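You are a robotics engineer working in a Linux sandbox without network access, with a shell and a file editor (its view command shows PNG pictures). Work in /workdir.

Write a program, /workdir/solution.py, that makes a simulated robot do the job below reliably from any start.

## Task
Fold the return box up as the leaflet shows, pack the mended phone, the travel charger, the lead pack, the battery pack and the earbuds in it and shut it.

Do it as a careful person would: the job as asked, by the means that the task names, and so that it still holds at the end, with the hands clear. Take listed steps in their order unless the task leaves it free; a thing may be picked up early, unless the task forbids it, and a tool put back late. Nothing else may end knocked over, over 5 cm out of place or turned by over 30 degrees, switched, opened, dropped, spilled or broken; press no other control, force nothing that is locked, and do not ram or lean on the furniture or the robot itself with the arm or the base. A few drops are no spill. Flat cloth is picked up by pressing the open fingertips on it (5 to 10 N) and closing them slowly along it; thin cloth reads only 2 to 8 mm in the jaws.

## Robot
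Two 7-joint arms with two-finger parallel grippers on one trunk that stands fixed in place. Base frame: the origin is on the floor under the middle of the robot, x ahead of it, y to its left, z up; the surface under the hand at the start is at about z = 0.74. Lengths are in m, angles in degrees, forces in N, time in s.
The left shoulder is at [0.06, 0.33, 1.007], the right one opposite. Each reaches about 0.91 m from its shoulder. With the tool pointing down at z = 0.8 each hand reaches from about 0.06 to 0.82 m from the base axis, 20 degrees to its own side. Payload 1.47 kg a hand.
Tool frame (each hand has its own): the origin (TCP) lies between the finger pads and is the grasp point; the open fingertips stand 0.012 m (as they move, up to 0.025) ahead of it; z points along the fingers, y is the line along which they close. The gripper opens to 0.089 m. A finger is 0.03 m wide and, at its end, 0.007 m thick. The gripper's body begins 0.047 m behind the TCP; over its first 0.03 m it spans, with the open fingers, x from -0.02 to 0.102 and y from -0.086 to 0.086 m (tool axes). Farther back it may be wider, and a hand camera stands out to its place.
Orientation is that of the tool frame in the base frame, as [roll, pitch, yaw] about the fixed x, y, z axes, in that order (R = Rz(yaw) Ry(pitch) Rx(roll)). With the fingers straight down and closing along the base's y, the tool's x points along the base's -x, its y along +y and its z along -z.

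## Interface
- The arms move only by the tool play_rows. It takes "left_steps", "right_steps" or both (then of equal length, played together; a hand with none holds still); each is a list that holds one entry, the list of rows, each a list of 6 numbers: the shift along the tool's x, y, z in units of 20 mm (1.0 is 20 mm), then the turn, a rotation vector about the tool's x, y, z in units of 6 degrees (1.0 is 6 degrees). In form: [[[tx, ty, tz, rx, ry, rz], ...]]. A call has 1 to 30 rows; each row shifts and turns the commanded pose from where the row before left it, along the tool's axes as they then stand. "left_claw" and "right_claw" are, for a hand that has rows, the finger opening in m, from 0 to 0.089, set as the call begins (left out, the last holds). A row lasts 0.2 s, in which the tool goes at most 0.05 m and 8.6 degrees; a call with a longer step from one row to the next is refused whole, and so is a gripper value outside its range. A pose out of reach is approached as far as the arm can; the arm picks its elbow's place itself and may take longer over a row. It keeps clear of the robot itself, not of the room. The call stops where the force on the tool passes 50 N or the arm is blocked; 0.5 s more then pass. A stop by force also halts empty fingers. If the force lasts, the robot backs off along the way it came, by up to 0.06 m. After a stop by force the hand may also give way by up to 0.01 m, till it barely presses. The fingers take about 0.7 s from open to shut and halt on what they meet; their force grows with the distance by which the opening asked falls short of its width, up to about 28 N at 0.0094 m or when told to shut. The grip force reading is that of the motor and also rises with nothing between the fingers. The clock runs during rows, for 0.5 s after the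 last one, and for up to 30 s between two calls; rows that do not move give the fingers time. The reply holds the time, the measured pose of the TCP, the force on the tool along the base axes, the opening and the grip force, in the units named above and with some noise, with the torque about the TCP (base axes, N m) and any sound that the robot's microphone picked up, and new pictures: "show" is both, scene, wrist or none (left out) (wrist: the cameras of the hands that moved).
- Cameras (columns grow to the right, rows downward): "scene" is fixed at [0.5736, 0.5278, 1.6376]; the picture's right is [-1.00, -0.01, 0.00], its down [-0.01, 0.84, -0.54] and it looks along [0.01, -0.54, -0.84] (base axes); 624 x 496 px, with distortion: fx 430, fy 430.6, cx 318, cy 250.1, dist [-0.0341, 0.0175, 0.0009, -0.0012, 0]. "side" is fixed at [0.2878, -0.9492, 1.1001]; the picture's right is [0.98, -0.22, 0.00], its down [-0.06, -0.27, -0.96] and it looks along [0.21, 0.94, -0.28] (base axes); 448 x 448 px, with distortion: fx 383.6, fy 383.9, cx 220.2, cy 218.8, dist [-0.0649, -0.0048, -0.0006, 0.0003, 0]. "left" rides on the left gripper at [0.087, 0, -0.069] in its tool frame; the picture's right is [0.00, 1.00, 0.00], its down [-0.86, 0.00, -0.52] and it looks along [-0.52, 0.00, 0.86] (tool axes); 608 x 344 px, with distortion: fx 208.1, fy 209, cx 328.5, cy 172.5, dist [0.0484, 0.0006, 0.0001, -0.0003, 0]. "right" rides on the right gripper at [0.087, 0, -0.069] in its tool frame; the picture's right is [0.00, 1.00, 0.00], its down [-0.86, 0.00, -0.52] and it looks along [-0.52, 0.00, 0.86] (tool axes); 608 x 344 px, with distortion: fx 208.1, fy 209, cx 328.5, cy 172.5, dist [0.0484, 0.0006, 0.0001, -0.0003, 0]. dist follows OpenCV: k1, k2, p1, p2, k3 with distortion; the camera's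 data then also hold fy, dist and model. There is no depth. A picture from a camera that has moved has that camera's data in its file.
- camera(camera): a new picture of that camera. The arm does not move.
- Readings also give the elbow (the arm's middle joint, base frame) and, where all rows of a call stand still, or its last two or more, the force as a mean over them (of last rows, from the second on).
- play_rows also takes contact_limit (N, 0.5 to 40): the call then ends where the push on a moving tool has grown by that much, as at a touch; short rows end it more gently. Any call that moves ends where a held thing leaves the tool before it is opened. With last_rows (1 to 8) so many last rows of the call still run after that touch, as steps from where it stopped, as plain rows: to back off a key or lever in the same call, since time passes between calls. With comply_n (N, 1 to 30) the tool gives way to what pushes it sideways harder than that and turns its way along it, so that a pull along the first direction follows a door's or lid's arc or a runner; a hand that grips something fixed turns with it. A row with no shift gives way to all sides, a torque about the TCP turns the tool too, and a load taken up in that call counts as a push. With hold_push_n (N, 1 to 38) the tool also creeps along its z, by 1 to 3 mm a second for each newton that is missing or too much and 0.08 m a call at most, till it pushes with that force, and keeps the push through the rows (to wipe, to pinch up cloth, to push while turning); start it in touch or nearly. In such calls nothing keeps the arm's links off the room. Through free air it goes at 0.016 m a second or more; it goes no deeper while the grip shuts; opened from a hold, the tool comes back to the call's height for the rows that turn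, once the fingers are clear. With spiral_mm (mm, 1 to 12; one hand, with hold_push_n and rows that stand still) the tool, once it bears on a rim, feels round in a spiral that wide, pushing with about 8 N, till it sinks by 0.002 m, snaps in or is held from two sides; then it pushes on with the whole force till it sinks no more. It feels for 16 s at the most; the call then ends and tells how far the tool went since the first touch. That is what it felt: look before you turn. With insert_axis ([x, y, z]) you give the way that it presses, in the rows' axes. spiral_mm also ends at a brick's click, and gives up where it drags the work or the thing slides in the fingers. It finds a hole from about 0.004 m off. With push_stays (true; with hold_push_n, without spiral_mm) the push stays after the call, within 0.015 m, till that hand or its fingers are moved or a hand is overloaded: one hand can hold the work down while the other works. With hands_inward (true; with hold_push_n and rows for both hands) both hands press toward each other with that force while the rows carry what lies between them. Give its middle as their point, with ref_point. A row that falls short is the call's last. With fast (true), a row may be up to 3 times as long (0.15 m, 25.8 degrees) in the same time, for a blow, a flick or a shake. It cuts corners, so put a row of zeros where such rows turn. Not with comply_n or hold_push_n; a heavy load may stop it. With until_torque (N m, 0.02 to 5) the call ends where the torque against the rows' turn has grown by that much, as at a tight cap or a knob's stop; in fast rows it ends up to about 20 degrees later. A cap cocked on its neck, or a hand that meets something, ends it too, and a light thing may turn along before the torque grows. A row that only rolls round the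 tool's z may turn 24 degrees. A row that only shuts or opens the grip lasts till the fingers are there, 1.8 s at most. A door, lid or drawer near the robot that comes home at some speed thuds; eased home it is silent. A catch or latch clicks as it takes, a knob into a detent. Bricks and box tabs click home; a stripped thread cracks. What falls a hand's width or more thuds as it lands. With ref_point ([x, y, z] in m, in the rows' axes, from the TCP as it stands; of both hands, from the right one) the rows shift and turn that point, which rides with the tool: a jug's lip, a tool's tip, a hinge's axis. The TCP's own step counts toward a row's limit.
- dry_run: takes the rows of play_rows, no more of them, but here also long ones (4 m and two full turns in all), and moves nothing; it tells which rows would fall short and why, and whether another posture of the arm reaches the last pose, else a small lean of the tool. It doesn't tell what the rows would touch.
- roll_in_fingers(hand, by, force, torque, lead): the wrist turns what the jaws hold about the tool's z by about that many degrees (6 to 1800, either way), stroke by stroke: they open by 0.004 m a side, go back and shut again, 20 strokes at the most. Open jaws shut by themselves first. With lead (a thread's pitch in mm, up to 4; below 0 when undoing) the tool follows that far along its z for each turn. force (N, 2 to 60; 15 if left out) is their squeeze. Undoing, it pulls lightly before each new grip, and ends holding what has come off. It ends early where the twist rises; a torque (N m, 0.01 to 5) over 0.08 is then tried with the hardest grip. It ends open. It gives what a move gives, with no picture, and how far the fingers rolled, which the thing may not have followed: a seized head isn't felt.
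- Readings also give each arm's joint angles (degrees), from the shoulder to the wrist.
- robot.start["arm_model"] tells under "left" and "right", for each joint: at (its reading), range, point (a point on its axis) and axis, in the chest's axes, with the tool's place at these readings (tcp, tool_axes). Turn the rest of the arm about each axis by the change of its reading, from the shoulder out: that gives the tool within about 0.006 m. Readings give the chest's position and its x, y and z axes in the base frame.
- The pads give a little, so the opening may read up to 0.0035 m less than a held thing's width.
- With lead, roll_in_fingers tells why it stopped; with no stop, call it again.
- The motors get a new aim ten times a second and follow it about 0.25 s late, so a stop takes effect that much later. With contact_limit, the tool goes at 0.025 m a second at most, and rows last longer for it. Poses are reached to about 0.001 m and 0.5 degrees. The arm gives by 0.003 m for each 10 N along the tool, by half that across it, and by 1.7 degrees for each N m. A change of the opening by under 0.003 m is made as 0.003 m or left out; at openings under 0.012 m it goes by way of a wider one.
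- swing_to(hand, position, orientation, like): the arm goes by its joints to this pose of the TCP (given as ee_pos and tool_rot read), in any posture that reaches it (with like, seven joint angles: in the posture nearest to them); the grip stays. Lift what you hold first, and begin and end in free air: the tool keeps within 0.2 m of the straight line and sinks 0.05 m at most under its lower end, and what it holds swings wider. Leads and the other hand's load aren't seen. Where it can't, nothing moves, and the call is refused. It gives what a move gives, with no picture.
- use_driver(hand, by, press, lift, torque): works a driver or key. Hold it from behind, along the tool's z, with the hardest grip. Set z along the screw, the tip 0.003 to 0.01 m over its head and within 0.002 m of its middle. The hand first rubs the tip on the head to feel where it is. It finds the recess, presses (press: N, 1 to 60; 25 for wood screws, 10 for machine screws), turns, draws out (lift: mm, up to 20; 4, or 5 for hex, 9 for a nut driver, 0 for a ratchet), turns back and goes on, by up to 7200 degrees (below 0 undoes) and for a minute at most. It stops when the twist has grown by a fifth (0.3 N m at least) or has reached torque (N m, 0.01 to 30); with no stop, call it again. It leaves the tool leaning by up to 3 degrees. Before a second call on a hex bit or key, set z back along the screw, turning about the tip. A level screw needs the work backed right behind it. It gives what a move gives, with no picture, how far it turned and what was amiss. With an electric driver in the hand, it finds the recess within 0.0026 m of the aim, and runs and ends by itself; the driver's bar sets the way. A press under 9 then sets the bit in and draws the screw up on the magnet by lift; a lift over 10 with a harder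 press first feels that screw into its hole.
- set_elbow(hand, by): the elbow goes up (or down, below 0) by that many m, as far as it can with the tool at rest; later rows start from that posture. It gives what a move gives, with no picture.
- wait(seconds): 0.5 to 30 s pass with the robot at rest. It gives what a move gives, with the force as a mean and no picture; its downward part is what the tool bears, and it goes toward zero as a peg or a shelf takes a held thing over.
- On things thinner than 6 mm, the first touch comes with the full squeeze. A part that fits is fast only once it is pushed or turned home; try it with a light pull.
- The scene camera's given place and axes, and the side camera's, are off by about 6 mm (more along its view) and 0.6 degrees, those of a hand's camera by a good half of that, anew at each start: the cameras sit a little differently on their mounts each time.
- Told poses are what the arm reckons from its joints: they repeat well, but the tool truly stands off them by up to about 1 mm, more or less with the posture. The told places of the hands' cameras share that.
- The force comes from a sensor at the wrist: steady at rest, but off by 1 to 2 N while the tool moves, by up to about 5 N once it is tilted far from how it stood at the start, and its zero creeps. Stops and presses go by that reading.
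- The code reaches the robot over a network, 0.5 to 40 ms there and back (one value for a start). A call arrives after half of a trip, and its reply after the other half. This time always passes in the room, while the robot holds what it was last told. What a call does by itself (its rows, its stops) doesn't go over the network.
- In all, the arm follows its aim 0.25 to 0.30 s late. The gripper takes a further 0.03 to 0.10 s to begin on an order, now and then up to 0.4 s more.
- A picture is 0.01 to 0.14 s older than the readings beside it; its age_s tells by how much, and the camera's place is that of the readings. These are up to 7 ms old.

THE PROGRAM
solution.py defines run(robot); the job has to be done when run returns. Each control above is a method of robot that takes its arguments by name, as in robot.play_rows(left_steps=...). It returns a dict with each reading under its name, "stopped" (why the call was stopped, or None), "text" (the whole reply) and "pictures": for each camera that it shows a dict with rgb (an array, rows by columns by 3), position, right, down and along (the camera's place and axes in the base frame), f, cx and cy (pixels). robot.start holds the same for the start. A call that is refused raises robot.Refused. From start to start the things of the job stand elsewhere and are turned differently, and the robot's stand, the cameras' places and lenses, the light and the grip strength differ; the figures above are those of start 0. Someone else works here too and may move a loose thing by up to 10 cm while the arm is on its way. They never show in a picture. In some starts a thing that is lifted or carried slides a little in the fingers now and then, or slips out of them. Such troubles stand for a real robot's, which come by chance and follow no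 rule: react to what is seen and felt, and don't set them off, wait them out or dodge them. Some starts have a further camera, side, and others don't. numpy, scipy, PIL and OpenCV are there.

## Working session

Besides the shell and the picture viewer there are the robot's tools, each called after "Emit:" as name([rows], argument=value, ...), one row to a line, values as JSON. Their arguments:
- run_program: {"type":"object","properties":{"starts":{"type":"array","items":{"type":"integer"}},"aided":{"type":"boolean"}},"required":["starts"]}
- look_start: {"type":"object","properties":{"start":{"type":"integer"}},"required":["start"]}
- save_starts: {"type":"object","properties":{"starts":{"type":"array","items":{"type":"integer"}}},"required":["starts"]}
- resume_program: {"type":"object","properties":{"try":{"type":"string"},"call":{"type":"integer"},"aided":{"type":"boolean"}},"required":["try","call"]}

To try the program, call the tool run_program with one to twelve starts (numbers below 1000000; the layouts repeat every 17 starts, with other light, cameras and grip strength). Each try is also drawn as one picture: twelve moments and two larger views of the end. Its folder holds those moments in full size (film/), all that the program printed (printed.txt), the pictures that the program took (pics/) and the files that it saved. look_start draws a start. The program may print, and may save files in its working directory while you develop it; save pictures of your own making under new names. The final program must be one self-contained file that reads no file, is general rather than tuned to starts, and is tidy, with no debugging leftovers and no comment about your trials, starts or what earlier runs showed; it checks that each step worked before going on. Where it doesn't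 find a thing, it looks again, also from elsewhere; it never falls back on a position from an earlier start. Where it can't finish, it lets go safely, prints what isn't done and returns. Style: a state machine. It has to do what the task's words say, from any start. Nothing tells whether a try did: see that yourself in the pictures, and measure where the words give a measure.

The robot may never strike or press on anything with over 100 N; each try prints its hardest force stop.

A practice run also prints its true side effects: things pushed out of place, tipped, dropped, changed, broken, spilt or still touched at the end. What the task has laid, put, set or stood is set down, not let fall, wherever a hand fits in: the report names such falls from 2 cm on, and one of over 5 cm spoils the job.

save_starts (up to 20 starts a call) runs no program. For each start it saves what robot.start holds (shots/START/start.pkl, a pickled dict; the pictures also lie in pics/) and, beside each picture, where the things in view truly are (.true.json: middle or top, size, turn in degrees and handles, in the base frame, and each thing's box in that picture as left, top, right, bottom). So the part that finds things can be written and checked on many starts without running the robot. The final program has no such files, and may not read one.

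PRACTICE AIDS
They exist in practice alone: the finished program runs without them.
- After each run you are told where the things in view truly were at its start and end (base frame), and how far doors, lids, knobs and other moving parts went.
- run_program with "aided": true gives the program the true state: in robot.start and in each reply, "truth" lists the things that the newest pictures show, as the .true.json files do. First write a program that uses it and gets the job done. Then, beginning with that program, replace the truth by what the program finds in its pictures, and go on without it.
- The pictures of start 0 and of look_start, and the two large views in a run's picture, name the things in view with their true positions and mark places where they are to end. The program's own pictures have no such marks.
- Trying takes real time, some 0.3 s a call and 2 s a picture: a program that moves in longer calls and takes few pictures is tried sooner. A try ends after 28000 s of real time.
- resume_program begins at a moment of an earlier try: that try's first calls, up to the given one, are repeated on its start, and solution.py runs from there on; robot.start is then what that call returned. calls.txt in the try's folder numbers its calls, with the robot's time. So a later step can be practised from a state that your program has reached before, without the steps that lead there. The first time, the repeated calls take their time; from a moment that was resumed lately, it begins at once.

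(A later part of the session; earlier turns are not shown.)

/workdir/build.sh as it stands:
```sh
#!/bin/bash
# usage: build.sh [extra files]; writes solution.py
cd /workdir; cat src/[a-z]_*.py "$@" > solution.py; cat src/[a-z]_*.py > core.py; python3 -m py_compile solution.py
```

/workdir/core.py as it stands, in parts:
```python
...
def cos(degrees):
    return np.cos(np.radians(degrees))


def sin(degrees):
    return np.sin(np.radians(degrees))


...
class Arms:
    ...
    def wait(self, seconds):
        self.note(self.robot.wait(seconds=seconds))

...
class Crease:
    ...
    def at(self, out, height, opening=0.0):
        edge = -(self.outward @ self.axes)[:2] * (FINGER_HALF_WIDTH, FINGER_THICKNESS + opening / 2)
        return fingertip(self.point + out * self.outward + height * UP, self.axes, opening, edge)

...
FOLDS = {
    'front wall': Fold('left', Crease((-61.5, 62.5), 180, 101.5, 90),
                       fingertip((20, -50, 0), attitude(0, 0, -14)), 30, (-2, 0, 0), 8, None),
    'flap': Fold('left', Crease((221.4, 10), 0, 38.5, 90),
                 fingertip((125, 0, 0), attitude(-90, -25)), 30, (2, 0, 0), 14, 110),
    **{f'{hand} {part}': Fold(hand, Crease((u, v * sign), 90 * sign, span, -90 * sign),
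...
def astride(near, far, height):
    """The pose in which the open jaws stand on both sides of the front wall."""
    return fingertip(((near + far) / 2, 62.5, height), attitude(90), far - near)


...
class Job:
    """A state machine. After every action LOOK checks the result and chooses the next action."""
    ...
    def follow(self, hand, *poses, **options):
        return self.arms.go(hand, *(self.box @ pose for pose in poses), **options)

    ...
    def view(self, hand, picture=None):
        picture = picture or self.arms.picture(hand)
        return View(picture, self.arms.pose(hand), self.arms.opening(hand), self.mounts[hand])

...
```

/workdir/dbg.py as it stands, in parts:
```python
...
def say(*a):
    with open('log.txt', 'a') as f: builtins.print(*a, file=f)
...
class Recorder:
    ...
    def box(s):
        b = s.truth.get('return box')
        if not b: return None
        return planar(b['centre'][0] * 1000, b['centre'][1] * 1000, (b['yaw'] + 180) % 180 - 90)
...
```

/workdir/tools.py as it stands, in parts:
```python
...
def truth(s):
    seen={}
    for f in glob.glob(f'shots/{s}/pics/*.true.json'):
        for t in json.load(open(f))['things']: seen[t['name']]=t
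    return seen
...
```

View /workdir/v/m.png

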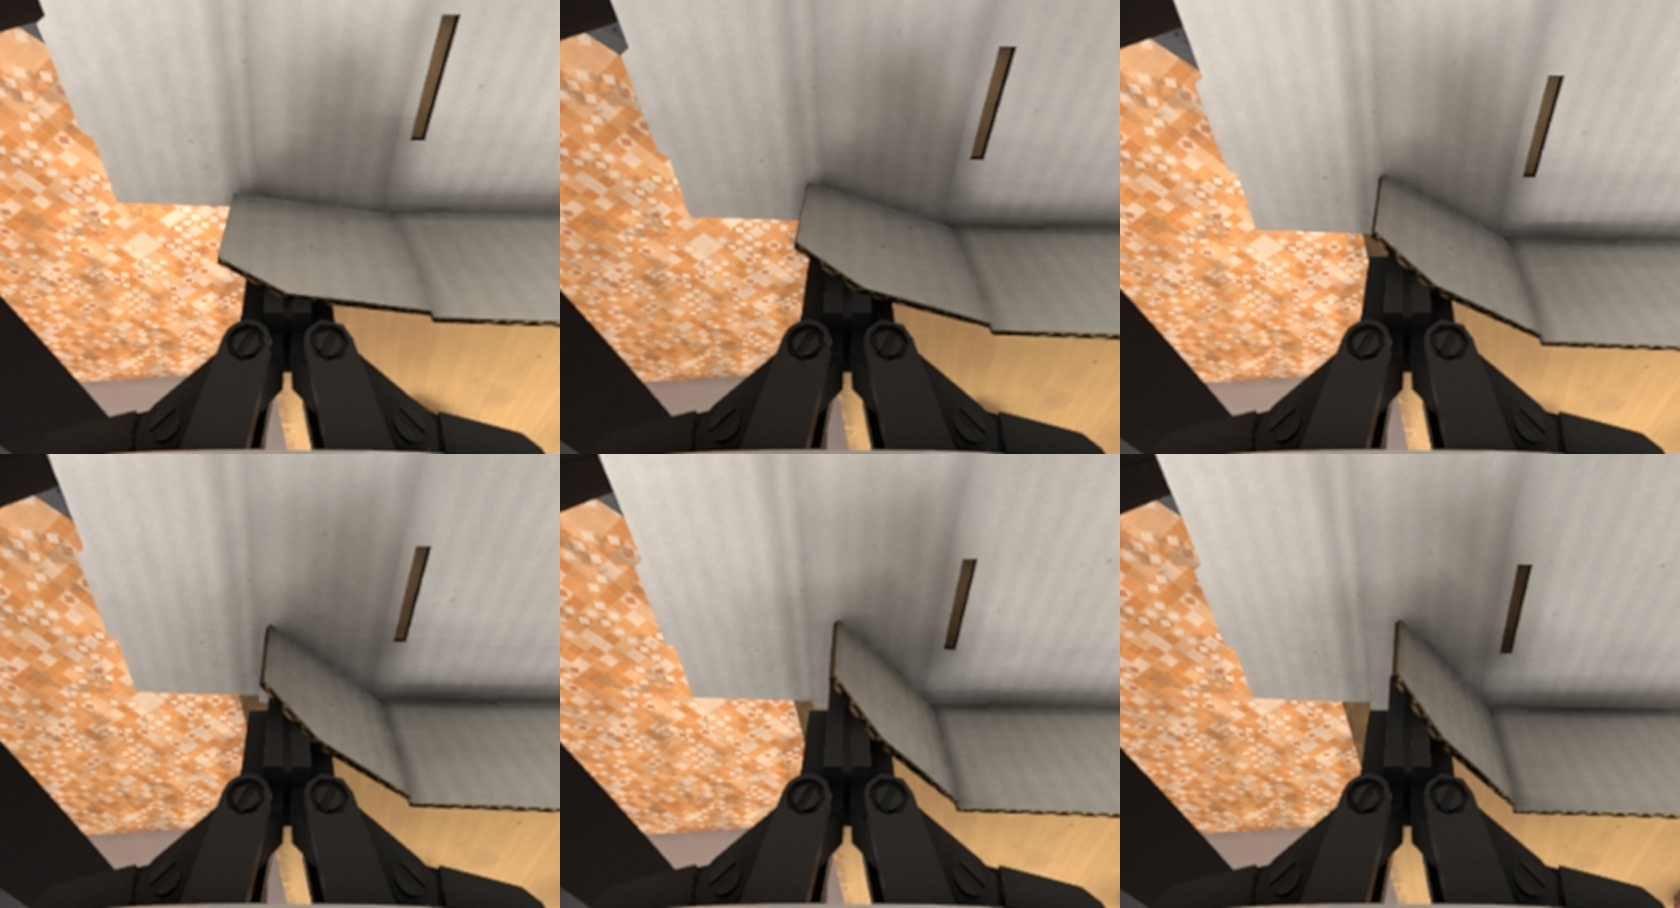

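View /workdir/runs/042_start105/film.png

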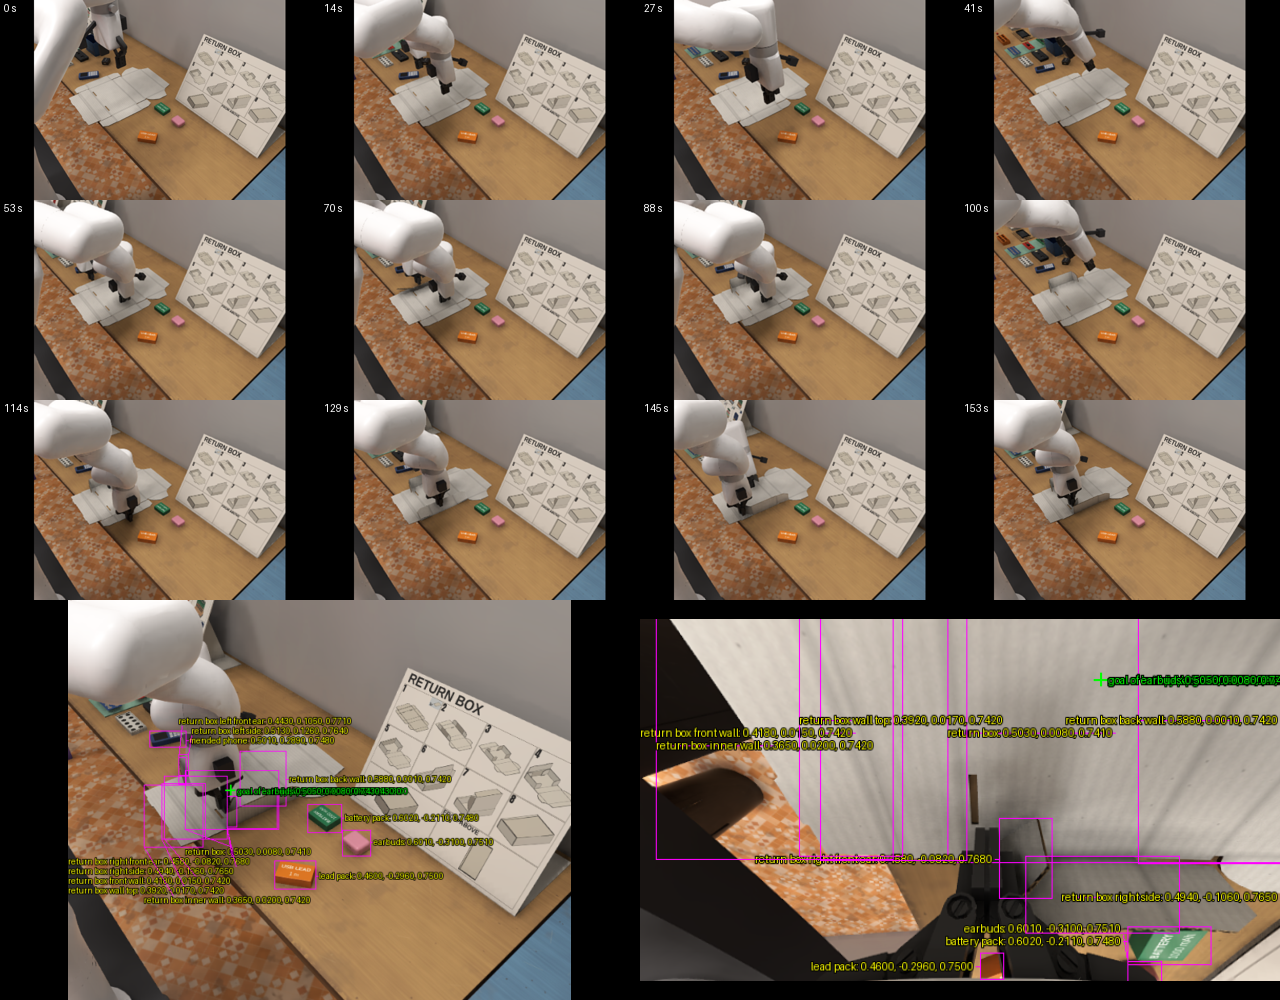

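```bash
cd /workdir && for r in runs/038_start11 runs/041_start102; do echo == $r; awk '/^STATE FRONT_WALL/{p=1;print;next} /^STATE/{if(p==1){p=2}} p==1' $r/log.txt | cut -c1-200 | sed 's/fold_front_wall:[0-9]* //' | head -48; done
```

```text
== runs/038_start11
STATE FRONT_WALL front wall call 108 174s [389.2  76.7   4.6]   [[7, -29, 16, 152, -2, 39, 27], [18, -8, 23, 133, -14, 39, 47]]
#109 179s hold:1267 L(-176,63,29.7) F(0,0,-0) R(20,-50,4.2) F(-1,-0,-1) | LBE90 RFE72 RS81 LFE78 RBE95 WT1 B(391,79,4)
#110 181s hold:1269 R(22,-50,2.6) F(-2,-4,30) | LBE90 RFE72 RS81 LFE78 RBE95 WT1 B(391,80,4)
  track front wall err [-0.5 -1.3  0.2] {'left back ear': (81, 90), 'right back ear': (81, 95)}
#113 183s engage:1277 L(-175,63,2.4) F(0,0,-0) | LBE90 RFE72 RS81 LFE78 RBE95 WT1 B(391,80,4)
#114 184s engage:1279 L(-175,62,2.5) F(0,0,-0) | LBE90 RFE72 RS81 LFE78 RBE95 WT1 B(391,80,4)
#115 185s engage:1283 L(-175,63,-1.0) F(0,0,-0) | LBE90 RFE72 RS81 LFE78 RBE95 WT1 B(391,80,4)
#116 186s engage:1283 L(-176,63,-1.8) F(-3,0,1) | LBE90 RFE72 RS81 LFE78 RBE95 WT1 B(391,80,4)
#117 188s engage:1289 L(-175,64,-2.4) F(-29,0,13) | LBE90 RFE72 RS81 LFE78 RBE95 WT1 B(391,80,4)
#118 189s engage:1296 L(-174,62,0.8) F(0,0,-1) | LBE90 RFE72 RS81 LFE78 RBE95 WT1 B(391,80,4)
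#119 190s engage:1296 L(-170,63,1.0) F(0,0,-0) | LBE90 RFE72 RS81 LFE78 RBE95 WT1 B(391,80,4)
#120 191s engage:1296 L(-169,63,0.6) F(-4,-0,-0) | LBE90 RFE72 RS81 LFE78 RBE95 WT1 B(391,80,4)
#121 194s L(-151,66,38.6) F(-11,6,4) | LBE90 RFE72 RS81 LFE78 FW7 RBE95 WT17 IW15 B(395,80,3)
#122 195s L(-177,63,23.8) F(0,0,-0) | LBE90 RFE72 RS81 LFE78 RBE95 WT1 IW-1 B(395,80,3)
  track front wall err [-0.9 -1.2 -0.3] {'left back ear': (81, 90), 'right back ear': (81, 95)}
#125 196s engage:1277 L(-175,63,1.6) F(1,0,-1) | LBE90 RFE72 RS81 LFE78 RBE95 WT1 IW-1 B(395,80,3)
#126 198s engage:1279 L(-175,63,1.9) F(0,-0,-0) | LBE90 RFE72 RS81 LFE78 RBE95 WT1 IW-1 B(395,80,3)
#127 199s engage:1289 L(-168,63,0.4) F(-6,-1,1) | LBE90 RFE72 RS81 LFE78 RBE95 WT1 IW-1 B(395,80,3)
#128 201s L(-153,67,32.0) F(-14,6,4) | LBE90 RFE72 RS81 LFE78 FW3 RBE95 WT17 IW14 B(398,80,1)
#129 204s L(-54,62,77.8) F(0,0,-0) | LS89 RFE72 RS81 LFE78 RBE95 WT12 IW2 B(398,80,1)
#130 205s L(-37,62,73.3) F(0,-0,-0) | LS89 LBE90 RFE72 RS81 LFE78 RBE95 WT12 B(398,80,1)
PRINT FRONT_WALL (front wall): the front wall does not come up
#131 206s recover:1127 L(-37,62,170.0) F(0,0,-0) | LBE90 RFE72 RS81 LFE78 RBE95 WT12 B(398,80,1)
#132 208s recover:1127 R(14,-53,151.5) F(-0,-0,0) | LS89 LBE90 RFE72 RS81 LFE78 RBE94 WT12 B(397,80,1)
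#133 209s overview:1201 L(-37,62,170.2) F(0,0,-0) R(14,-53,151.3) F(-1,-0,-0) | LS89 LBE90 RFE72 RS81 LFE78 RBE94 WT12 B(397,80,1)
#134 212s overview:1202 L(50,120,190.1) F(0,-0,-1) R(50,-120,190.1) F(-1,-0,-1) | LS89 LBE90 RFE72 RS81 LFE78 RBE94 B(397,80,1)
  locate front wall err [-1.1 -2.6  0.7] {'left back ear': (81, 90), 'right back ear': (81, 94), 'wall top': (3, 12)}
  things {'mend': '2,0', 'earb': '2,0', 'lead': '4,0', 'batt': '3,0', 'trav': '1,2'}
STATE FRONT_WALL front wall call 136 212s [396.   77.4   1.7]   [[8, -27, 14, 151, -3, 37, 27], [15, -8, 26, 132, -14, 40, 48]]
#137 217s hold:1267 L(-175,63,30.1) F(0,0,-1) R(20,-50,4.8) F(-1,-0,0) | LBE90 RFE72 RS81 LFE78 RBE94 WT12 IW2 B(397,80,1)
#138 219s hold:1269 R(22,-48,2.7) F(-0,-1,29) | LBE90 RFE72 RS81 LFE78 RBE94 WT12 IW2 B(399,81,1)
  track front wall err [-0.4 -0.5  0.2] {'left back ear': (81, 90), 'right back ear': (81, 94), 'wall top': (3, 12)}
#141 221s engage:1277 L(-175,63,3.0) F(1,-0,-1) | LBE90 RFE72 RS81 LFE78 RBE94 WT12 IW2 B(399,81,1)
#142 222s engage:1279 L(-175,63,2.9) F(-0,0,-0) | LBE90 RFE72 RS81 LFE78 RBE94 WT12 IW2 B(399,81,1)
#143 223s engage:1283 L(-175,63,0.1) F(0,-0,-0) | LBE90 RFE72 RS81 LFE78 RBE94 WT11 IW2 B(399,81,1)
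#144 225s engage:1283 L(-175,63,0.1) F(1,1,3) | LBE90 RFE72 RS81 LFE78 RBE94 WT11 IW2 B(399,81,1)
#145 226s engage:1289 L(-171,65,0.0) F(-18,4,12) | LBE90 RFE72 RS81 LFE78 RBE94 WT11 IW3 B(402,81,0)
#146 227s engage:1296 L(-170,65,1.2) F(-3,1,0) | LBE90 RFE72 RS81 LFE78 RBE94 WT12 IW4 B(402,81,0)
#147 228s engage:1296 L(-170,66,1.2) F(-7,-0,1) | LBE90 RFE72 RS81 LFE78 RBE94 WT12 IW4 B(403,81,0)
#148 231s L(-148,65,40.4) F(-5,1,1) | LBE90 RFE72 RS81 LFE78 FW9 RBE94 WT33 IW15 B(403,81,0)
#149 232s L(-177,62,24.7) F(1,0,-0) | LBE90 RFE72 RS81 LFE78 RBE94 WT13 IW4 B(403,81,0)
  track front wall err [ 0.3 -1.1 -0.3] {'left back ear': (81, 90), 'right back ear': (81, 94), 'wall top': (3, 13)}
#152 234s engage:1277 L(-176,62,3.3) F(-3,-2,0) | LBE90 RFE72 RS81 LFE78 RBE94 WT12 IW4 B(403,81,0)
#153 235s engage:1279 L(-176,62,3.3) F(-3,-1,0) | LBE90 RFE72 RS81 LFE78 RBE94 WT12 IW4 B(403,81,0)
#154 236s engage:1289 L(-172,66,-0.1) F(-15,4,6) | LBE90 RFE72 RS81 LFE78 RBE94 WT9 IW2 B(406,80,-1)
#155 237s engage:1296 L(-171,66,1.5) F(-6,1,1) | LBE90 RFE72 RS81 LFE78 RBE94 WT11 IW3 B(406,80,-1)
#156 238s engage:1296 L(-171,67,1.4) F(-9,0,2) | LBE90 RFE72 RS81 LFE78 RBE94 WT11 IW3 B(407,80,-2)
#157 240s L(-151,67,35.5) F(-7,1,2) | LBE90 RFE72 RS81 LFE78 FW3 RBE94 WT35 IW16 B(407,80,-2)
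== runs/041_start102
STATE FRONT_WALL front wall call 100 179s [437.3  79.7   8.1]   [[-10, -22, 30, 145, 3, 37, 26], [-1, 1, 38, 124, -17, 39, 41]]
#101 184s hold:1304 L(-175,62,30.0) F(1,0,-0) R(20,-50,4.5) F(1,-0,0) | LFE78 RFE78 LBE83 RS78 WT1 RBE81 B(437,80,8)
#102 186s hold:1306 R(21,-49,2.7) F(0,-0,28) | LFE78 RFE78 LBE83 RS78 WT1 RBE81 B(438,81,8)
  track front wall err [2.8 0.3 0. ] {} 
#105 188s engage:1322 L(-176,62,2.6) F(1,0,0) | LFE78 RFE78 LBE83 RS78 WT1 RBE81 B(438,81,8)
#106 189s engage:1324 L(-175,61,2.7) F(0,0,0) | LFE78 RFE78 LBE83 RS78 WT1 RBE81 B(438,81,8)
#107 190s bench_level:1311 L(-176,61,-0.4) F(1,0,-0) | LFE78 RFE78 LBE83 RS78 WT1 RBE81 B(438,81,8)
#108 191s bench_level:1311 L(-176,61,-1.8) F(-0,0,0) | LFE78 RFE78 LBE83 RS78 WT1 RBE81 B(438,81,8)
#109 192s engage:1331 L(-169,63,-1.7) F(-9,2,0) | LFE78 RFE78 LBE83 RS78 RBE81 B(440,81,7)
#110 194s engage:1338 L(-169,63,-0.7) F(-8,1,-0) | LFE78 RFE78 LBE83 RS78 FW1 RBE81 B(441,81,7)
#111 196s L(-149,65,39.1) F(-10,5,4) | LFE78 RFE78 LBE83 RS78 FW3 WT26 IW17 RBE81 B(444,81,6)
#112 197s L(-144,64,41.0) F(-12,5,8) | LFE78 RFE78 LBE83 RS78 WT36 IW17 RBE81 B(444,81,6)
#113 198s L(-140,64,43.4) F(-14,7,14) | LFE78 RFE78 LBE83 RS78 WT40 IW18 RBE81 B(444,81,6)
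#114 200s L(-132,63,45.1) F(-11,6,15) | LFE78 RFE78 LBE83 RS78 WT44 IW26 RBE81 B(444,81,6)
#115 201s L(-125,62,45.8) F(-6,6,15) | LS85 LFE78 RFE78 RS78 WT46 IW34 RBE81 B(444,81,6)
#116 202s L(-177,62,27.9) F(0,0,0) | LFE78 RFE78 LBE83 RS78 FW1 WT21 IW13 RBE81 B(444,81,6)
  track front wall err [ 0.3 -1.4  1.2] {'wall top': (0, 21), 'inner wall': (0, 13)} 
#119 204s engage:1322 L(-175,61,2.8) F(1,0,-0) | LFE78 RFE78 LBE83 RS78 FW1 WT21 IW13 RBE81 B(444,81,6)
#120 205s engage:1324 L(-175,61,3.0) F(0,0,-0) | LFE78 RFE78 LBE83 RS78 FW1 WT21 IW13 RBE81 B(444,81,6)
#121 206s engage:1331 L(-169,61,1.3) F(1,0,0) | LFE78 RFE78 LBE83 RS78 FW1 WT21 IW13 RBE81 B(444,81,6)
#122 208s engage:1338 L(-168,62,0.9) F(-4,2,2) | LFE78 RFE78 LBE83 RS78 WT21 IW14 RBE81 B(444,81,6)
#123 209s engage:1338 L(-167,62,1.8) F(-4,1,2) | LFE78 RFE78 LBE83 RS78 WT22 IW14 RBE81 B(444,81,6)
#124 211s L(-147,62,35.6) F(-2,-1,0) | LFE78 RFE78 LBE83 RS78 FW10 WT34 IW22 RBE81 B(444,81,6)
#125 214s L(-54,62,80.3) F(-2,-0,2) | LS80 LFE85 RFE84 RS77 FW70 WT39 IW25 RBE81 B(444,81,6)
#126 215s L(-35,62,75.4) F(-1,1,3) | LS80 LFE88 RFE90 RS77 FW83 WT39 IW25 RBE81 B(444,81,6)
  track front wall err [1.6 0.3 0. ] {'front wall': (0, 83), 'wall top': (0, 39), 'inner wall': (0, 25)} 
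#129 216s L(-65,61,75.2) F(-1,-1,2) w58.1 | LS80 LFE90 RFE92 RS78 FW86 WT37 IW24 RBE81 B(444,81,6)
#130 218s L(-51,62,50.7) F(2,2,6) w59.3 | LS83 LFE97 RFE98 RS83 FW91 WT49 IW42 RBE81 B(444,81,6)
#131 219s L(-51,61,42.7) F(2,0,5) w59.3 | LS84 LFE95 RFE95 RS84 FW90 WT54 IW51 RBE81 B(444,81,6)
#132 220s L(-47,61,38.7) F(2,1,5) w49.7 | LS85 LFE92 RFE92 RS85 FW88 WT60 IW52 RBE81 B(444,81,6)
#133 221s L(-44,62,34.3) F(-2,1,8) w42.0 | LS86 LFE94 RFE94 RS86 FW91 WT65 IW53 RBE81 B(444,81,6)
#134 223s L(-46,61,27.2) F(-3,-0,6) w37.7 | LS87 LFE94 RFE94 RS87 FW91 WT66 IW64 RBE81 B(444,81,6)
#135 225s L(-46,61,15.5) F(-2,1,5) w38.4 | LS88 LFE93 RFE93 RS88 FW91 WT75 IW65 RBE81 B(444,81,6)
#136 226s L(-46,62,8.4) F(-2,1,6) w39.6 | LS89 LFE93 RFE93 RS89 FW91 WT84 IW65 RBE81 B(444,81,6)
#137 227s L(-50,62,7.1) F(-2,0,3) w30.5 | LS89 LFE92 RFE92 RS89 FW91 WT90 IW64 RBE81 B(444,81,6)
#138 229s L(-53,61,6.8) F(-1,-0,3) w24.5 | LS89 LFE90 RFE90 RS89 FW89 WT91 IW70 RBE81 B(444,81,6)
#139 230s L(-55,61,7.0) F(1,-0,2) w19.9 | LS89 LFE90 RFE90 RS89 FW89 WT82 IW84 RBE81 B(444,81,6)
#140 232s L(-56,61,7.1) F(3,1,3) w17.5 | LS89 LFE90 RFE90 RS89 FW89 WT76 IW93 RBE81 B(444,81,6)
#141 233s L(-57,61,7.1) F(3,1,3) w17.3 | LS89 LFE90 RFE90 RS89 FW89 WT76 IW94 RBE81 B(443,81,6)
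#142 234s L(-58,61,7.0) F(4,-0,2) w15.6 | LS89 LFE90 RFE90 RS89 FW89 WT73 IW98 RBE81 B(443,81,6)
#143 236s L(-58,62,6.8) F(3,0,-0) w30.5 | LS89 LFE90 RFE90 RS89 FW88 WT74 IW90 RBE81 B(443,81,6)
#144 237s L(-60,62,79.6) F(1,1,0) w30.0 | LS85 LFE84 RFE83 RS85 FW52 WT49 IW52 RBE81 B(443,81,6)
#145 240s L(-58,-1,80.7) F(0,0,0) R(46,-123,170.2) F(1,-0,0) | LS85 LFE83 RFE83 LBE83 RS84 FW51 WT49 IW52 RBE81 B(437,78,6)
#146 241s L(-58,-1,80.7) F(0,0,0) | LS85 LFE83 RFE83 LBE83 RS84 FW51 WT49 IW52 RBE81 B(437,78,6)
#147 242s L(-56,-1,57.2) F(2,1,4) | LS85 LFE83 RFE83 LBE83 RS85 FW48 WT55 IW60 RBE81 B(436,77,6)
#148 244s L(-54,-2,52.8) F(4,2,12) | LS89 LFE86 RFE86 LBE83 RS89 FW48 WT55 IW65 RBE81 B(436,77,6)
#149 245s L(-59,0,56.1) F(0,0,0) | LS86 LFE84 RFE84 LBE83 RS86 FW48 WT55 IW62 RBE81 B(434,77,6)
#150 246s L(-60,63,53.8) F(2,-1,8) | LS88 LFE85 RFE85 LBE83 RS88 FW49 WT56 IW63 B(426,99,3)
```

```bash
cd /workdir && for r in runs/041_start103 runs/041_start104 runs/041_start105; do echo == $r; awk '/^STATE FRONT_WALL/{if(!p)p=1;print substr($0,1,80);next} /^STATE/{if(p==1){p=2}} p==1' $r/log.txt | cut -c1-170 | sed 's/fold_front_wall:[0-9]* //; s/ LBE[0-9]*//; s/ RBE[0-9-]*//' | sed -n '1p;7,30p'; done
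```

```text
== runs/041_start103
STATE FRONT_WALL front wall call 94 169s [ 475.6 -103.7    3.9]   [[14, 7, 26, 1
#101 180s bench_level:1311 L(-177,63,-0.2) F(0,-0,0) | RS75 RFE71 LFE77 WT1 B(477,-103,4)
#102 181s bench_level:1311 L(-176,62,-1.0) F(0,0,0) | RS75 RFE71 LFE77 WT1 B(477,-103,4)
#103 182s engage:1331 L(-169,63,0.2) F(-5,1,0) | RS75 RFE71 LFE77 WT1 B(477,-103,4)
#104 183s engage:1338 L(-169,63,-0.3) F(-5,0,-0) | RS75 RFE71 LFE77 B(477,-103,4)
#105 185s engage:1338 L(-168,63,-0.4) F(-6,0,-0) | RS75 RFE71 LFE77 B(477,-103,4)
#106 187s L(-150,65,38.3) F(-12,6,4) | RS75 RFE71 LFE77 FW6 WT20 IW15 B(480,-104,2)
#107 188s L(-143,64,41.4) F(-10,5,6) | RS75 RFE71 LFE77 WT34 IW17 B(481,-104,2)
#108 189s L(-139,63,44.1) F(-11,6,9) | RS75 RFE71 LFE77 WT39 IW17 B(481,-104,2)
#109 190s L(-134,63,47.0) F(-13,8,15) | RS75 RFE71 LFE77 WT44 IW19 B(481,-104,2)
#110 192s L(-127,63,49.9) F(-12,9,20) | RS75 RFE71 LFE77 LS79 WT47 IW25 B(481,-104,2)
#111 193s L(-178,63,28.8) F(0,-0,-0) | RS75 RFE71 LFE77 WT20 IW8 B(481,-104,2)
  track front wall err [-1.9 -0.5  0.7] {'wall top': (0, 20)} 
#114 195s engage:1322 L(-177,63,3.6) F(-0,0,0) | RS75 RFE71 LFE77 WT20 IW8 B(481,-104,2)
#115 196s engage:1324 L(-177,63,3.5) F(0,0,0) | RS75 RFE71 LFE77 WT20 IW8 B(481,-104,2)
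#116 197s engage:1331 L(-170,62,1.8) F(-0,-0,0) | RS75 RFE71 LFE77 WT20 IW8 B(481,-104,2)
#117 198s engage:1338 L(-169,62,2.1) F(-2,-0,0) | RS75 RFE71 LFE77 WT20 IW8 B(481,-104,2)
#118 200s engage:1338 L(-169,62,2.5) F(-5,1,2) | RS75 RFE71 LFE77 WT20 IW8 B(481,-104,2)
#119 202s L(-148,62,35.5) F(-2,1,-0) | RS75 RFE71 LFE77 FW11 WT35 IW14 B(481,-104,2)
#120 204s L(-55,63,80.6) F(-1,1,1) | RS72 RFE84 LFE85 LS77 FW75 WT38 IW16 B(481,-104,2)
#121 206s L(-37,62,76.5) F(-1,0,3) | RS73 RFE97 LFE94 LS77 FW88 WT37 IW16 B(481,-104,2)
  track front wall err [0.9 0.6 0. ] {'right front ear': (72, 97), 'front wall': (0, 88), 'wall top': (0, 37), 'inner wall': (0, 16)} 
#124 207s L(-67,62,74.9) F(-1,-0,1) w57.6 | RS75 RFE101 LFE98 LS78 FW92 WT34 IW14 B(481,-104,2)
#125 208s L(-52,61,54.3) F(1,0,6) w59.5 | RS80 RFE96 LFE93 LS81 FW88 WT47 IW28 B(481,-104,2)
#126 209s L(-50,61,46.3) F(2,-1,6) w60.5 | RS82 RFE90 LFE88 LS82 FW84 WT55 IW31 B(481,-104,2)
== runs/041_start104
STATE FRONT_WALL front wall call 100 181s [521.7 -40.    8.4]   [[4, 6, 27, 118,
#107 192s bench_level:1311 L(-176,63,-0.4) F(0,0,-0) | LFE74 RFE77 WT1 RS78 B(524,-40,8)
#108 194s bench_level:1311 L(-176,63,-2.3) F(0,0,-0) | LFE74 RFE77 WT1 RS78 B(524,-40,8)
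#109 195s engage:1331 L(-169,63,-0.2) F(-6,0,2) | LFE74 RFE77 RS78 B(524,-40,8)
#110 198s L(-151,65,38.2) F(-12,6,4) | LFE74 FW7 RFE77 IW15 WT17 RS78 B(527,-40,7)
#111 199s L(-144,64,40.4) F(-10,4,5) | LFE74 RFE77 IW18 WT32 RS78 B(528,-40,7)
#112 200s L(-140,63,43.1) F(-12,6,10) | LFE74 RFE77 IW18 WT37 RS78 B(528,-40,7)
#113 201s L(-135,63,46.2) F(-13,8,16) | LFE74 RFE77 IW23 WT39 RS78 B(528,-40,7)
#114 202s L(-128,63,49.0) F(-11,8,20) | LFE74 RFE77 IW33 WT39 RS78 B(528,-40,7)
#115 204s L(-178,63,27.3) F(0,0,-0) | LFE74 RFE77 IW12 WT17 RS78 B(528,-40,7)
  track front wall err [-3.3 -0.8  0.8] {'left side': (76, 84), 'inner wall': (0, 12), 'wall top': (0, 17)} 
#118 206s engage:1322 L(-175,62,2.7) F(0,0,-0) | LFE74 RFE77 IW12 WT17 RS78 B(528,-40,7)
#119 207s engage:1324 L(-175,63,2.7) F(0,0,-0) | LFE74 RFE77 IW12 WT17 RS78 B(528,-40,7)
#120 208s engage:1331 L(-170,64,0.7) F(0,0,-0) | LFE74 RFE77 IW12 WT17 RS78 B(528,-40,7)
#121 209s engage:1338 L(-167,63,1.2) F(-2,-0,0) | LFE74 RFE77 IW12 WT17 RS78 B(528,-40,7)
#122 210s engage:1338 L(-167,63,1.5) F(-4,1,1) | LFE74 RFE77 IW12 WT17 RS78 B(528,-40,7)
#123 212s L(-147,63,34.5) F(-2,1,-1) | LFE74 FW10 RFE77 IW22 WT30 RS78 B(528,-40,7)
#124 215s L(-54,63,80.1) F(-1,1,2) | LS76 LFE85 FW75 RFE85 IW23 WT32 RS76 B(528,-40,7)
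#125 217s L(-36,63,75.5) F(-1,1,3) | LS76 LFE93 FW88 RFE93 IW22 WT31 RS76 B(528,-40,7)
  track front wall err [-1.  -0.2  0.5] {'front wall': (0, 88), 'inner wall': (0, 22), 'wall top': (0, 31)} 
#128 218s L(-66,63,74.4) F(-1,0,2) w58.0 | LS77 LFE97 FW92 RFE97 IW20 WT28 RS77 B(528,-40,7)
#129 219s L(-51,63,53.8) F(2,1,6) w60.0 | LS81 LFE91 FW86 RFE91 IW32 WT47 RS81 B(528,-40,7)
#130 221s L(-50,63,44.8) F(3,1,6) w60.4 | LS81 LFE88 FW84 RFE88 IW38 WT49 RS81 B(528,-40,7)
#131 222s L(-46,62,40.8) F(2,-0,6) w50.8 | LS82 LFE88 FW83 RFE88 IW41 WT49 RS82 B(528,-40,7)
#132 223s L(-44,62,37.6) F(-1,1,8) w43.2 | LS82 LFE97 FW91 RFE97 IW37 WT50 RS82 B(528,-40,7)
== runs/041_start105
STATE FRONT_WALL front wall call 102 185s [498.9  40.9  -3.1]   [[12, -2, 9, 128
#109 196s bench_level:1311 L(-175,63,-1.4) F(0,0,-0) | LFE71 WT1 RFE52 RS78 B(500,44,-3)
#110 197s bench_level:1311 L(-176,63,-2.3) F(0,0,-1) | LFE71 WT1 RFE52 RS78 B(500,44,-3)
#111 199s engage:1331 L(-168,63,-2.2) F(-8,1,0) | LFE71 IW-1 RFE52 RS78 B(501,44,-3)
#112 201s L(-151,66,37.4) F(-12,6,4) | LFE71 FW5 WT21 IW16 RFE52 RS78 B(504,43,-4)
#113 202s L(-144,65,39.9) F(-12,6,8) | LFE71 WT32 IW20 RFE52 RS78 B(505,43,-5)
#114 204s L(-139,65,42.7) F(-13,6,12) | LFE71 WT33 IW25 RFE52 RS78 B(505,43,-5)
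#115 205s L(-131,63,43.9) F(-8,4,10) | LFE71 WT35 IW37 RFE52 RS78 B(505,43,-5)
#116 206s L(-125,63,44.6) F(-6,2,10) | LFE71 LS75 WT35 IW46 RFE52 RS78 B(505,43,-5)
#117 207s L(-177,63,27.2) F(0,0,-0) | LFE71 FW1 WT15 IW20 RFE52 RS78 B(505,43,-5)
  track front wall err [-0.4 -1.6  0. ] {'wall top': (0, 15), 'inner wall': (0, 20)} 
#120 209s engage:1322 L(-175,63,2.7) F(0,0,-1) | LFE71 FW1 WT15 IW20 RFE52 RS78 B(505,43,-5)
#121 210s engage:1324 L(-175,63,1.9) F(0,0,-1) | LFE71 FW1 WT15 IW20 RFE52 RS78 B(505,43,-5)
#122 212s engage:1331 L(-169,63,0.9) F(0,0,-1) | LFE71 FW1 WT15 IW19 RFE52 RS78 B(505,43,-5)
#123 213s engage:1338 L(-168,63,0.9) F(-4,-1,1) | LFE71 WT16 IW21 RFE52 RS78 B(505,43,-5)
#124 214s engage:1338 L(-168,63,0.9) F(-4,1,1) | LFE71 WT16 IW21 RFE52 RS78 B(505,43,-5)
#125 215s engage:1338 L(-168,63,1.2) F(-6,0,3) | LFE71 WT16 IW21 RFE52 RS78 B(505,43,-5)
#126 217s L(-147,63,34.6) F(-2,0,-1) | LFE71 FW11 WT26 IW31 RFE52 RS78 B(505,43,-5)
#127 220s L(-54,63,79.4) F(-2,1,1) | LFE83 LS72 FW72 WT29 IW35 RFE82 RS67 B(505,43,-5)
#128 221s L(-36,63,74.9) F(-2,1,2) | LFE94 LS73 FW86 WT28 IW34 RFE98 RS69 B(505,43,-5)
  track front wall err [ 1.1 -1.4  0.5] {'left front ear': (72, 94), 'front wall': (0, 86), 'wall top': (0, 28), 'inner wall': (0, 34), 'right front ear': (54, 98), 'righ
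#131 222s L(-65,63,74.3) F(-1,1,1) w58.3 | LFE94 LS74 FW87 WT26 IW32 RFE96 RS71 B(505,43,-5)
#132 223s L(-51,63,52.6) F(1,0,4) w60.8 | LFE87 LS79 FW80 WT36 IW50 RFE87 RS78 B(505,43,-5)
#133 224s L(-49,63,45.7) F(4,1,6) w61.6 | LFE87 LS79 FW80 WT33 IW59 RFE87 RS79 B(505,43,-5)
#134 226s L(-48,62,41.1) F(-1,1,7) w51.1 | LFE89 LS79 FW84 WT31 IW61 RFE89 RS79 B(505,43,-5)
```

```bash
cd /workdir && f(){ sed 's/fold_front_wall:[0-9]* //; s/ [LR]BE[0-9-]*//g; s/ B([^)]*)//' | cut -c1-150; }; awk '/^#15[89]|^#1[67][0-9]|^#18[0-3]/' runs/038_start11/log.txt | f; echo; awk '/^#12[7-9]|^#13[0-7]/' runs/041_start103/log.txt | f; echo; awk '/^#13[3-9]|^#14[0-3]/' runs/041_start104/log.txt | f; echo;  awk '/^#13[5-9]|^#14[0-5]/' runs/041_start105/log.txt | f; grep -l click runs/*/log.txt runs/*/printed.txt 2>/dev/null
```

```text
#158 243s L(-54,62,79.2) F(-1,1,1) | LS82 RFE83 RS76 LFE86 FW69 WT48 IW13
#159 244s L(-35,62,75.3) F(-1,-0,3) | LS82 RFE91 RS77 LFE88 FW84 WT46 IW12
#160 245s L(-66,62,74.9) F(-1,-0,1) w57.7 | LS82 RFE94 RS78 LFE90 FW88 WT40 IW10
#161 247s L(-51,62,52.9) F(2,2,7) w59.2 | LS85 RFE95 RS85 LFE95 FW88 WT68 IW18
#162 248s L(-51,62,43.7) F(2,0,6) w59.2 | LS88 RFE89 RS88 LFE89 FW84 WT82 IW21
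#163 249s L(-46,62,39.8) F(2,0,6) w49.6 | LS89 RFE89 RS89 LFE89 FW85 WT88 IW22
#164 250s L(-42,62,36.7) F(2,0,8) w41.2 | LS90 RFE89 RS90 LFE89 FW86 WT92 IW23
#165 251s L(-42,62,29.7) F(1,1,8) w38.1 | LS90 RFE90 RS90 LFE90 FW88 WT98 IW32
#166 253s L(-43,62,16.9) F(2,0,4) w38.1 | LS90 RFE90 RS90 LFE90 FW88 WT97 IW50
#167 254s L(-44,62,9.0) F(1,0,5) w37.5 | LS90 RFE90 RS90 LFE90 FW88 WT98 IW52
#168 255s L(-47,62,7.1) F(4,0,-0) w31.3 | LS90 RFE90 RS90 LFE90 FW89 WT97 IW59
#169 256s L(-49,62,7.5) F(6,1,0) w25.1 | LS90 RFE90 RS90 LFE90 FW89 WT97 IW61
#170 257s L(-52,62,7.6) F(6,-1,-0) w23.6 | LS90 RFE90 RS90 LFE90 FW89 WT93 IW68
#171 259s L(-55,62,7.9) F(4,-1,1) w19.5 | LS90 RFE90 RS90 LFE90 FW89 WT82 IW84
#172 260s L(-58,62,8.1) F(-1,1,6) w11.5 | LS90 RFE90 RS90 LFE90 FW90 WT70 IW107
#173 262s L(-59,62,7.8) F(-0,1,4) w9.3 | LS90 RFE90 RS90 LFE90 FW90 WT71 IW109
#174 264s L(-59,62,8.2) F(0,0,-0) w30.4 | LS90 RFE90 RS90 LFE90 FW90 WT78 IW101
#175 264s L(-60,63,79.4) F(-0,0,-1) w30.4 | LS90 RFE90 RS90 LFE90 FW90 WT79 IW100
#176 268s L(-58,0,79.7) F(0,0,-0) R(45,-123,171.6) F(0,-1,-0) | LS90 RFE90 RS90 LFE90 FW90 WT79 IW100
#177 269s L(-58,0,54.8) F(-0,0,-0) | LS90 RFE90 RS90 LFE90 FW90 WT79 IW100
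#178 271s L(-57,-0,50.1) F(-1,3,13) heard: click, click | LS90 RFE90 RS90 LFE90 FW90 WT85 IW94
#179 272s overview:1201 L(-59,1,94.2) F(0,0,-1) R(45,-122,171.8) F(-1,-0,-0) | LS90 RFE90 RS90 LFE90 FW89 WT85 IW94
#180 274s overview:1202 L(50,121,190.2) F(0,0,-0) R(51,-120,189.9) F(-1,-0,-1) | LS90 RFE90 RS90 LFE90 WT85
#183 278s hold:1267 L(179,166,29.6) F(-0,0,-0) R(174,-57,4.1) F(-0,-0,-0) | LS90 RS90

#127 210s L(-48,61,41.7) F(0,0,7) w50.9 | RS83 RFE90 LFE90 LS83 FW83 WT60 IW31
#128 212s L(-46,61,38.2) F(-3,1,9) w43.7 | RS84 RFE98 LFE98 LS84 FW91 WT58 IW27
#129 213s L(-48,60,32.8) F(-7,0,12) w41.3 | RS84 RFE98 LFE98 LS84 FW91 WT58 IW24
#130 214s L(-49,59,21.1) F(-7,1,11) w43.7 | RS84 RFE96 LFE96 LS84 FW91 WT54 IW24
#131 216s L(-50,59,14.6) F(-8,2,15) w43.9 | RS84 RFE95 LFE95 LS84 FW90 WT60 IW27
#132 217s L(-50,59,14.7) F(-4,-1,11) w43.2 | RS84 RFE94 LFE94 LS84 FW89 WT61 IW27
#133 219s L(-55,59,13.7) F(-5,-0,11) w34.8 | RS86 RFE95 LFE95 LS86 FW89 WT68 IW29
#134 221s L(-56,59,13.3) F(-3,-0,11) w32.9 | RS86 RFE94 LFE94 LS86 FW89 WT71 IW28
#135 222s L(-56,59,13.3) F(-0,-2,10) w32.9 | RS86 RFE94 LFE94 LS86 FW88 WT71 IW28
#136 228s L(-56,59,13.3) F(-1,-1,10) w32.9 | RS86 RFE94 LFE94 LS86 FW88 WT72 IW28
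#137 229s L(-57,59,13.4) F(0,-1,10) w32.9 | RS86 RFE92 LFE92 LS86 FW87 WT73 IW28

#133 225s L(-48,61,30.4) F(-5,1,10) w40.8 | LS82 LFE98 FW91 RFE98 IW27 WT40 RS82
#134 226s L(-48,60,20.0) F(-5,1,12) w43.2 | LS82 LFE95 FW90 RFE95 IW34 WT46 RS82
#135 228s L(-49,60,14.0) F(-7,2,16) w43.2 | LS83 LFE95 FW90 RFE95 IW39 WT50 RS82
#136 229s L(-49,60,14.3) F(-2,-1,12) w42.8 | LS83 LFE94 FW89 RFE94 IW39 WT51 RS82
#137 230s L(-52,60,13.7) F(-1,-0,11) w37.9 | LS83 LFE93 FW88 RFE93 IW42 WT53 RS83
#138 232s L(-54,60,13.6) F(1,-1,10) w37.6 | LS83 LFE90 FW86 RFE90 IW44 WT54 RS83
#139 233s L(-55,60,13.3) F(2,-1,10) w37.6 | LS83 LFE89 FW84 RFE89 IW45 WT54 RS83
#140 239s L(-55,60,13.3) F(1,-1,11) w37.6 | LS83 LFE89 FW84 RFE89 IW45 WT54 RS83
#141 241s L(-57,60,13.3) F(2,-1,10) w36.0 | LS83 LFE88 FW84 RFE88 IW49 WT54 RS83
#142 248s L(-56,60,15.6) F(-0,1,5) w35.2 | LS83 LFE90 FW86 RFE90 IW44 WT54 RS83
#143 248s L(-60,64,78.3) F(0,0,-0) w30.7 stopped in row 2 (left hand): the held thing left the tool; the commanded pose is now the measured one | LS83

#135 227s L(-45,62,37.7) F(-4,1,11) w45.5 | LFE95 LS80 FW91 WT31 IW58 RFE95 RS80
#136 228s L(-48,61,31.7) F(-10,1,15) w43.2 | LFE95 LS80 FW91 WT30 IW53 RFE95 RS80
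#137 230s L(-49,61,21.1) F(-10,-0,16) w43.9 | LFE95 LS80 FW91 WT28 IW51 RFE95 RS80
#138 231s L(-49,61,13.2) F(-12,1,17) w45.2 | LFE94 LS80 FW91 WT31 IW57 RFE94 RS80
#139 232s L(-50,61,12.8) F(-6,-0,12) w44.8 | LFE92 LS80 FW89 WT31 IW59 RFE92 RS80
#140 233s L(-51,61,12.8) F(-1,-1,9) w44.5 | LFE90 LS80 FW87 WT31 IW61 RFE90 RS80
#141 234s L(-53,61,12.5) F(0,-1,8) w43.6 | LFE88 LS80 FW85 WT31 IW63 RFE88 RS80
#142 235s L(-55,61,12.4) F(1,-1,8) w43.6 | LFE88 LS80 FW83 WT32 IW65 RFE88 RS80
#143 241s L(-56,61,12.4) F(0,-1,8) w43.2 | LFE88 LS80 FW83 WT32 IW65 RFE88 RS80
#144 242s L(-56,61,12.4) F(1,-0,8) w43.2 | LFE88 LS80 FW82 WT32 IW66 RFE88 RS80
#145 249s L(-56,61,12.7) F(0,1,-0) w42.8 | LFE88 LS80 FW82 WT32 IW66 RFE88 RS80
runs/023_start11/log.txt
runs/038_start11/log.txt
```

```bash
cd /workdir && cat > exp/s1.py <<'E'
def _run(robot):
    j = Job(robot); j.arms.wait(0.5); j.box = REC.box()
    hand = 'left'; crease = FOLDS['front wall'].crease
    def over_top(angle, radius, opening=0):
        return crease.at(radius * cos(angle) - 1, 48.4 + radius * sin(angle), opening)
    j.view('left'); j.view('right')
    for p in (over_top(155, 41, 58), over_top(170, 41, 58), over_top(180, 42, 58)):
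        j.follow(hand, p, pause=2); j.view('left')
    j.view('right')
    for near, far, height in ((-83, -25, 40), (-74, -26, 36), (-66, -26, 32), (-64, -28, 25)):
        j.follow(hand, astride(near, far, height), jaws=far - near, pause=2); j.view('left')
    j.view('right')
    say(REC.truth['return box inner wall'], REC.truth['return box wall top'], REC.truth['return box front wall'])
E
./build.sh dbg.py exp/s1.py
```

```text
(no output)
```

Emit:
resume_program(try="runs/041_start104", call=128, aided=true)

```text
start 104: the program ran to its end; ended at 228 s after 19 calls; force stops 0; side effects: px box is still touched; px box front is still touched; px box inner is still touched; picture: runs/043_start104/film.png
truly, at the start (base frame, m): return box middle [0.544, -0.044, 0.741], turned -68.0 degrees; mended phone middle [0.603, 0.241, 0.748], turned 157.0 degrees; return box inside top [0.545, -0.043, 0.743], turned -68.0 degrees; travel charger middle [0.502, 0.198, 0.751], turned 107.0 degrees; lead pack middle [0.441, -0.316, 0.75], turned -10.0 degrees; battery pack middle [0.563, -0.303, 0.748], turned -67.0 degrees; earbuds middle [0.633, -0.231, 0.751], turned -83.0 degrees; return box left side middle [0.493, 0.082, 0.741], turned to 0.0 degrees (shut 90.0, open 0.0); return box left front ear middle [0.412, 0.049, 0.741], turned to -0.0 degrees (shut 90.0, open 0.0); return box left back ear middle [0.572, 0.113, 0.741], turned to 0.0 degrees (shut 90.0, open 0.0); return box front wall middle [0.465, -0.075, 0.741], turned to -0.0 degrees (shut 90.0, open 0.0); return box right front ear middle [0.513, -0.201, 0.741], turned to -0.0 degrees (shut 90.0, open 0.0); return box inner wall middle [0.415, -0.095, 0.741], turned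 to -0.0 degrees (shut 90.0, open 0.0); return box wall top middle [0.44, -0.085, 0.741], turned to -0.0 degrees (shut 90.0, open 0.0); return box left lid wing middle [0.653, 0.134, 0.741], turned to 0.0 degrees (shut 90.0, open 0.0); return box back wall middle [0.623, -0.012, 0.741], turned to -0.0 degrees (shut 90.0, open 0.0)
truly, at the end (base frame, m): return box middle [0.528, -0.04, 0.741], turned -83.0 degrees; mended phone middle [0.603, 0.241, 0.748], turned 157.0 degrees; return box inside top [0.529, -0.04, 0.743], turned -83.0 degrees; travel charger middle [0.502, 0.198, 0.751], turned 107.0 degrees; lead pack middle [0.441, -0.316, 0.75], turned -10.0 degrees; battery pack middle [0.563, -0.303, 0.748], turned -67.0 degrees; earbuds middle [0.619, -0.282, 0.751], turned -81.0 degrees; return box left front ear middle [0.463, 0.038, 0.768], turned to 97.7 degrees (shut 90.0, open 0.0); return box right back ear middle [0.601, -0.12, 0.768], turned to 80.1 degrees (shut 90.0, open 0.0); return box wall top middle [0.47, -0.047, 0.791], turned to 42.9 degrees (shut 90.0, open 0.0); return box right side middle [0.542, -0.154, 0.765], turned to 83.0 degrees (shut 90.0, open 0.0); return box inner wall middle [0.494, -0.044, 0.801], turned to 25.6 degrees (shut 90.0, open 0.0); return box front wall middle [0.467, -0.048, 0.765], turned to 91.2 degrees (shut 90.0, open 0.0); return box left side middle [0.514, 0.073, 0.765], turned to 83.0 degrees (shut 90.0, open 0.0); return box right front ear middle [0.484, -0.132, 0.768], turned to 97.7 degrees (shut 90.0, open 0.0); return box back wall middle [0.612, -0.03, 0.741], turned to 0.1 degrees (shut 90.0, open 0.0)
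truly, parts that move: return box left side turns from 90 (shut) to 0 (open) degrees: 0 at the start, 0 to 143.1 on the way, 83 at the end; return box left front ear turns from 90 (shut) to 0 (open) degrees: -0 at the start, -19.6 to 129.4 on the way, 97.7 at the end; return box left back ear turns from 90 (shut) to 0 (open) degrees: 0 at the start, -19.6 to 153.1 on the way, 88.1 at the end; return box front wall turns from 90 (shut) to 0 (open) degrees: -0 at the start, -0.2 to 91.6 on the way, 91.2 at the end; return box right front ear turns from 90 (shut) to 0 (open) degrees: -0 at the start, -17.8 to 135.3 on the way, 97.7 at the end; return box inner wall turns from 90 (shut) to 0 (open) degrees: -0 at the start, -0 to 38.2 on the way, 25.6 at the end; return box wall top turns from 90 (shut) to 0 (open) degrees: -0 at the start, -0 to 52.8 on the way, 42.9 at the end; return box left lid wing turns from 90 (shut) to 0 (open) degrees: 0 at the start, 0 to 0 on the way, 0 at the end
```

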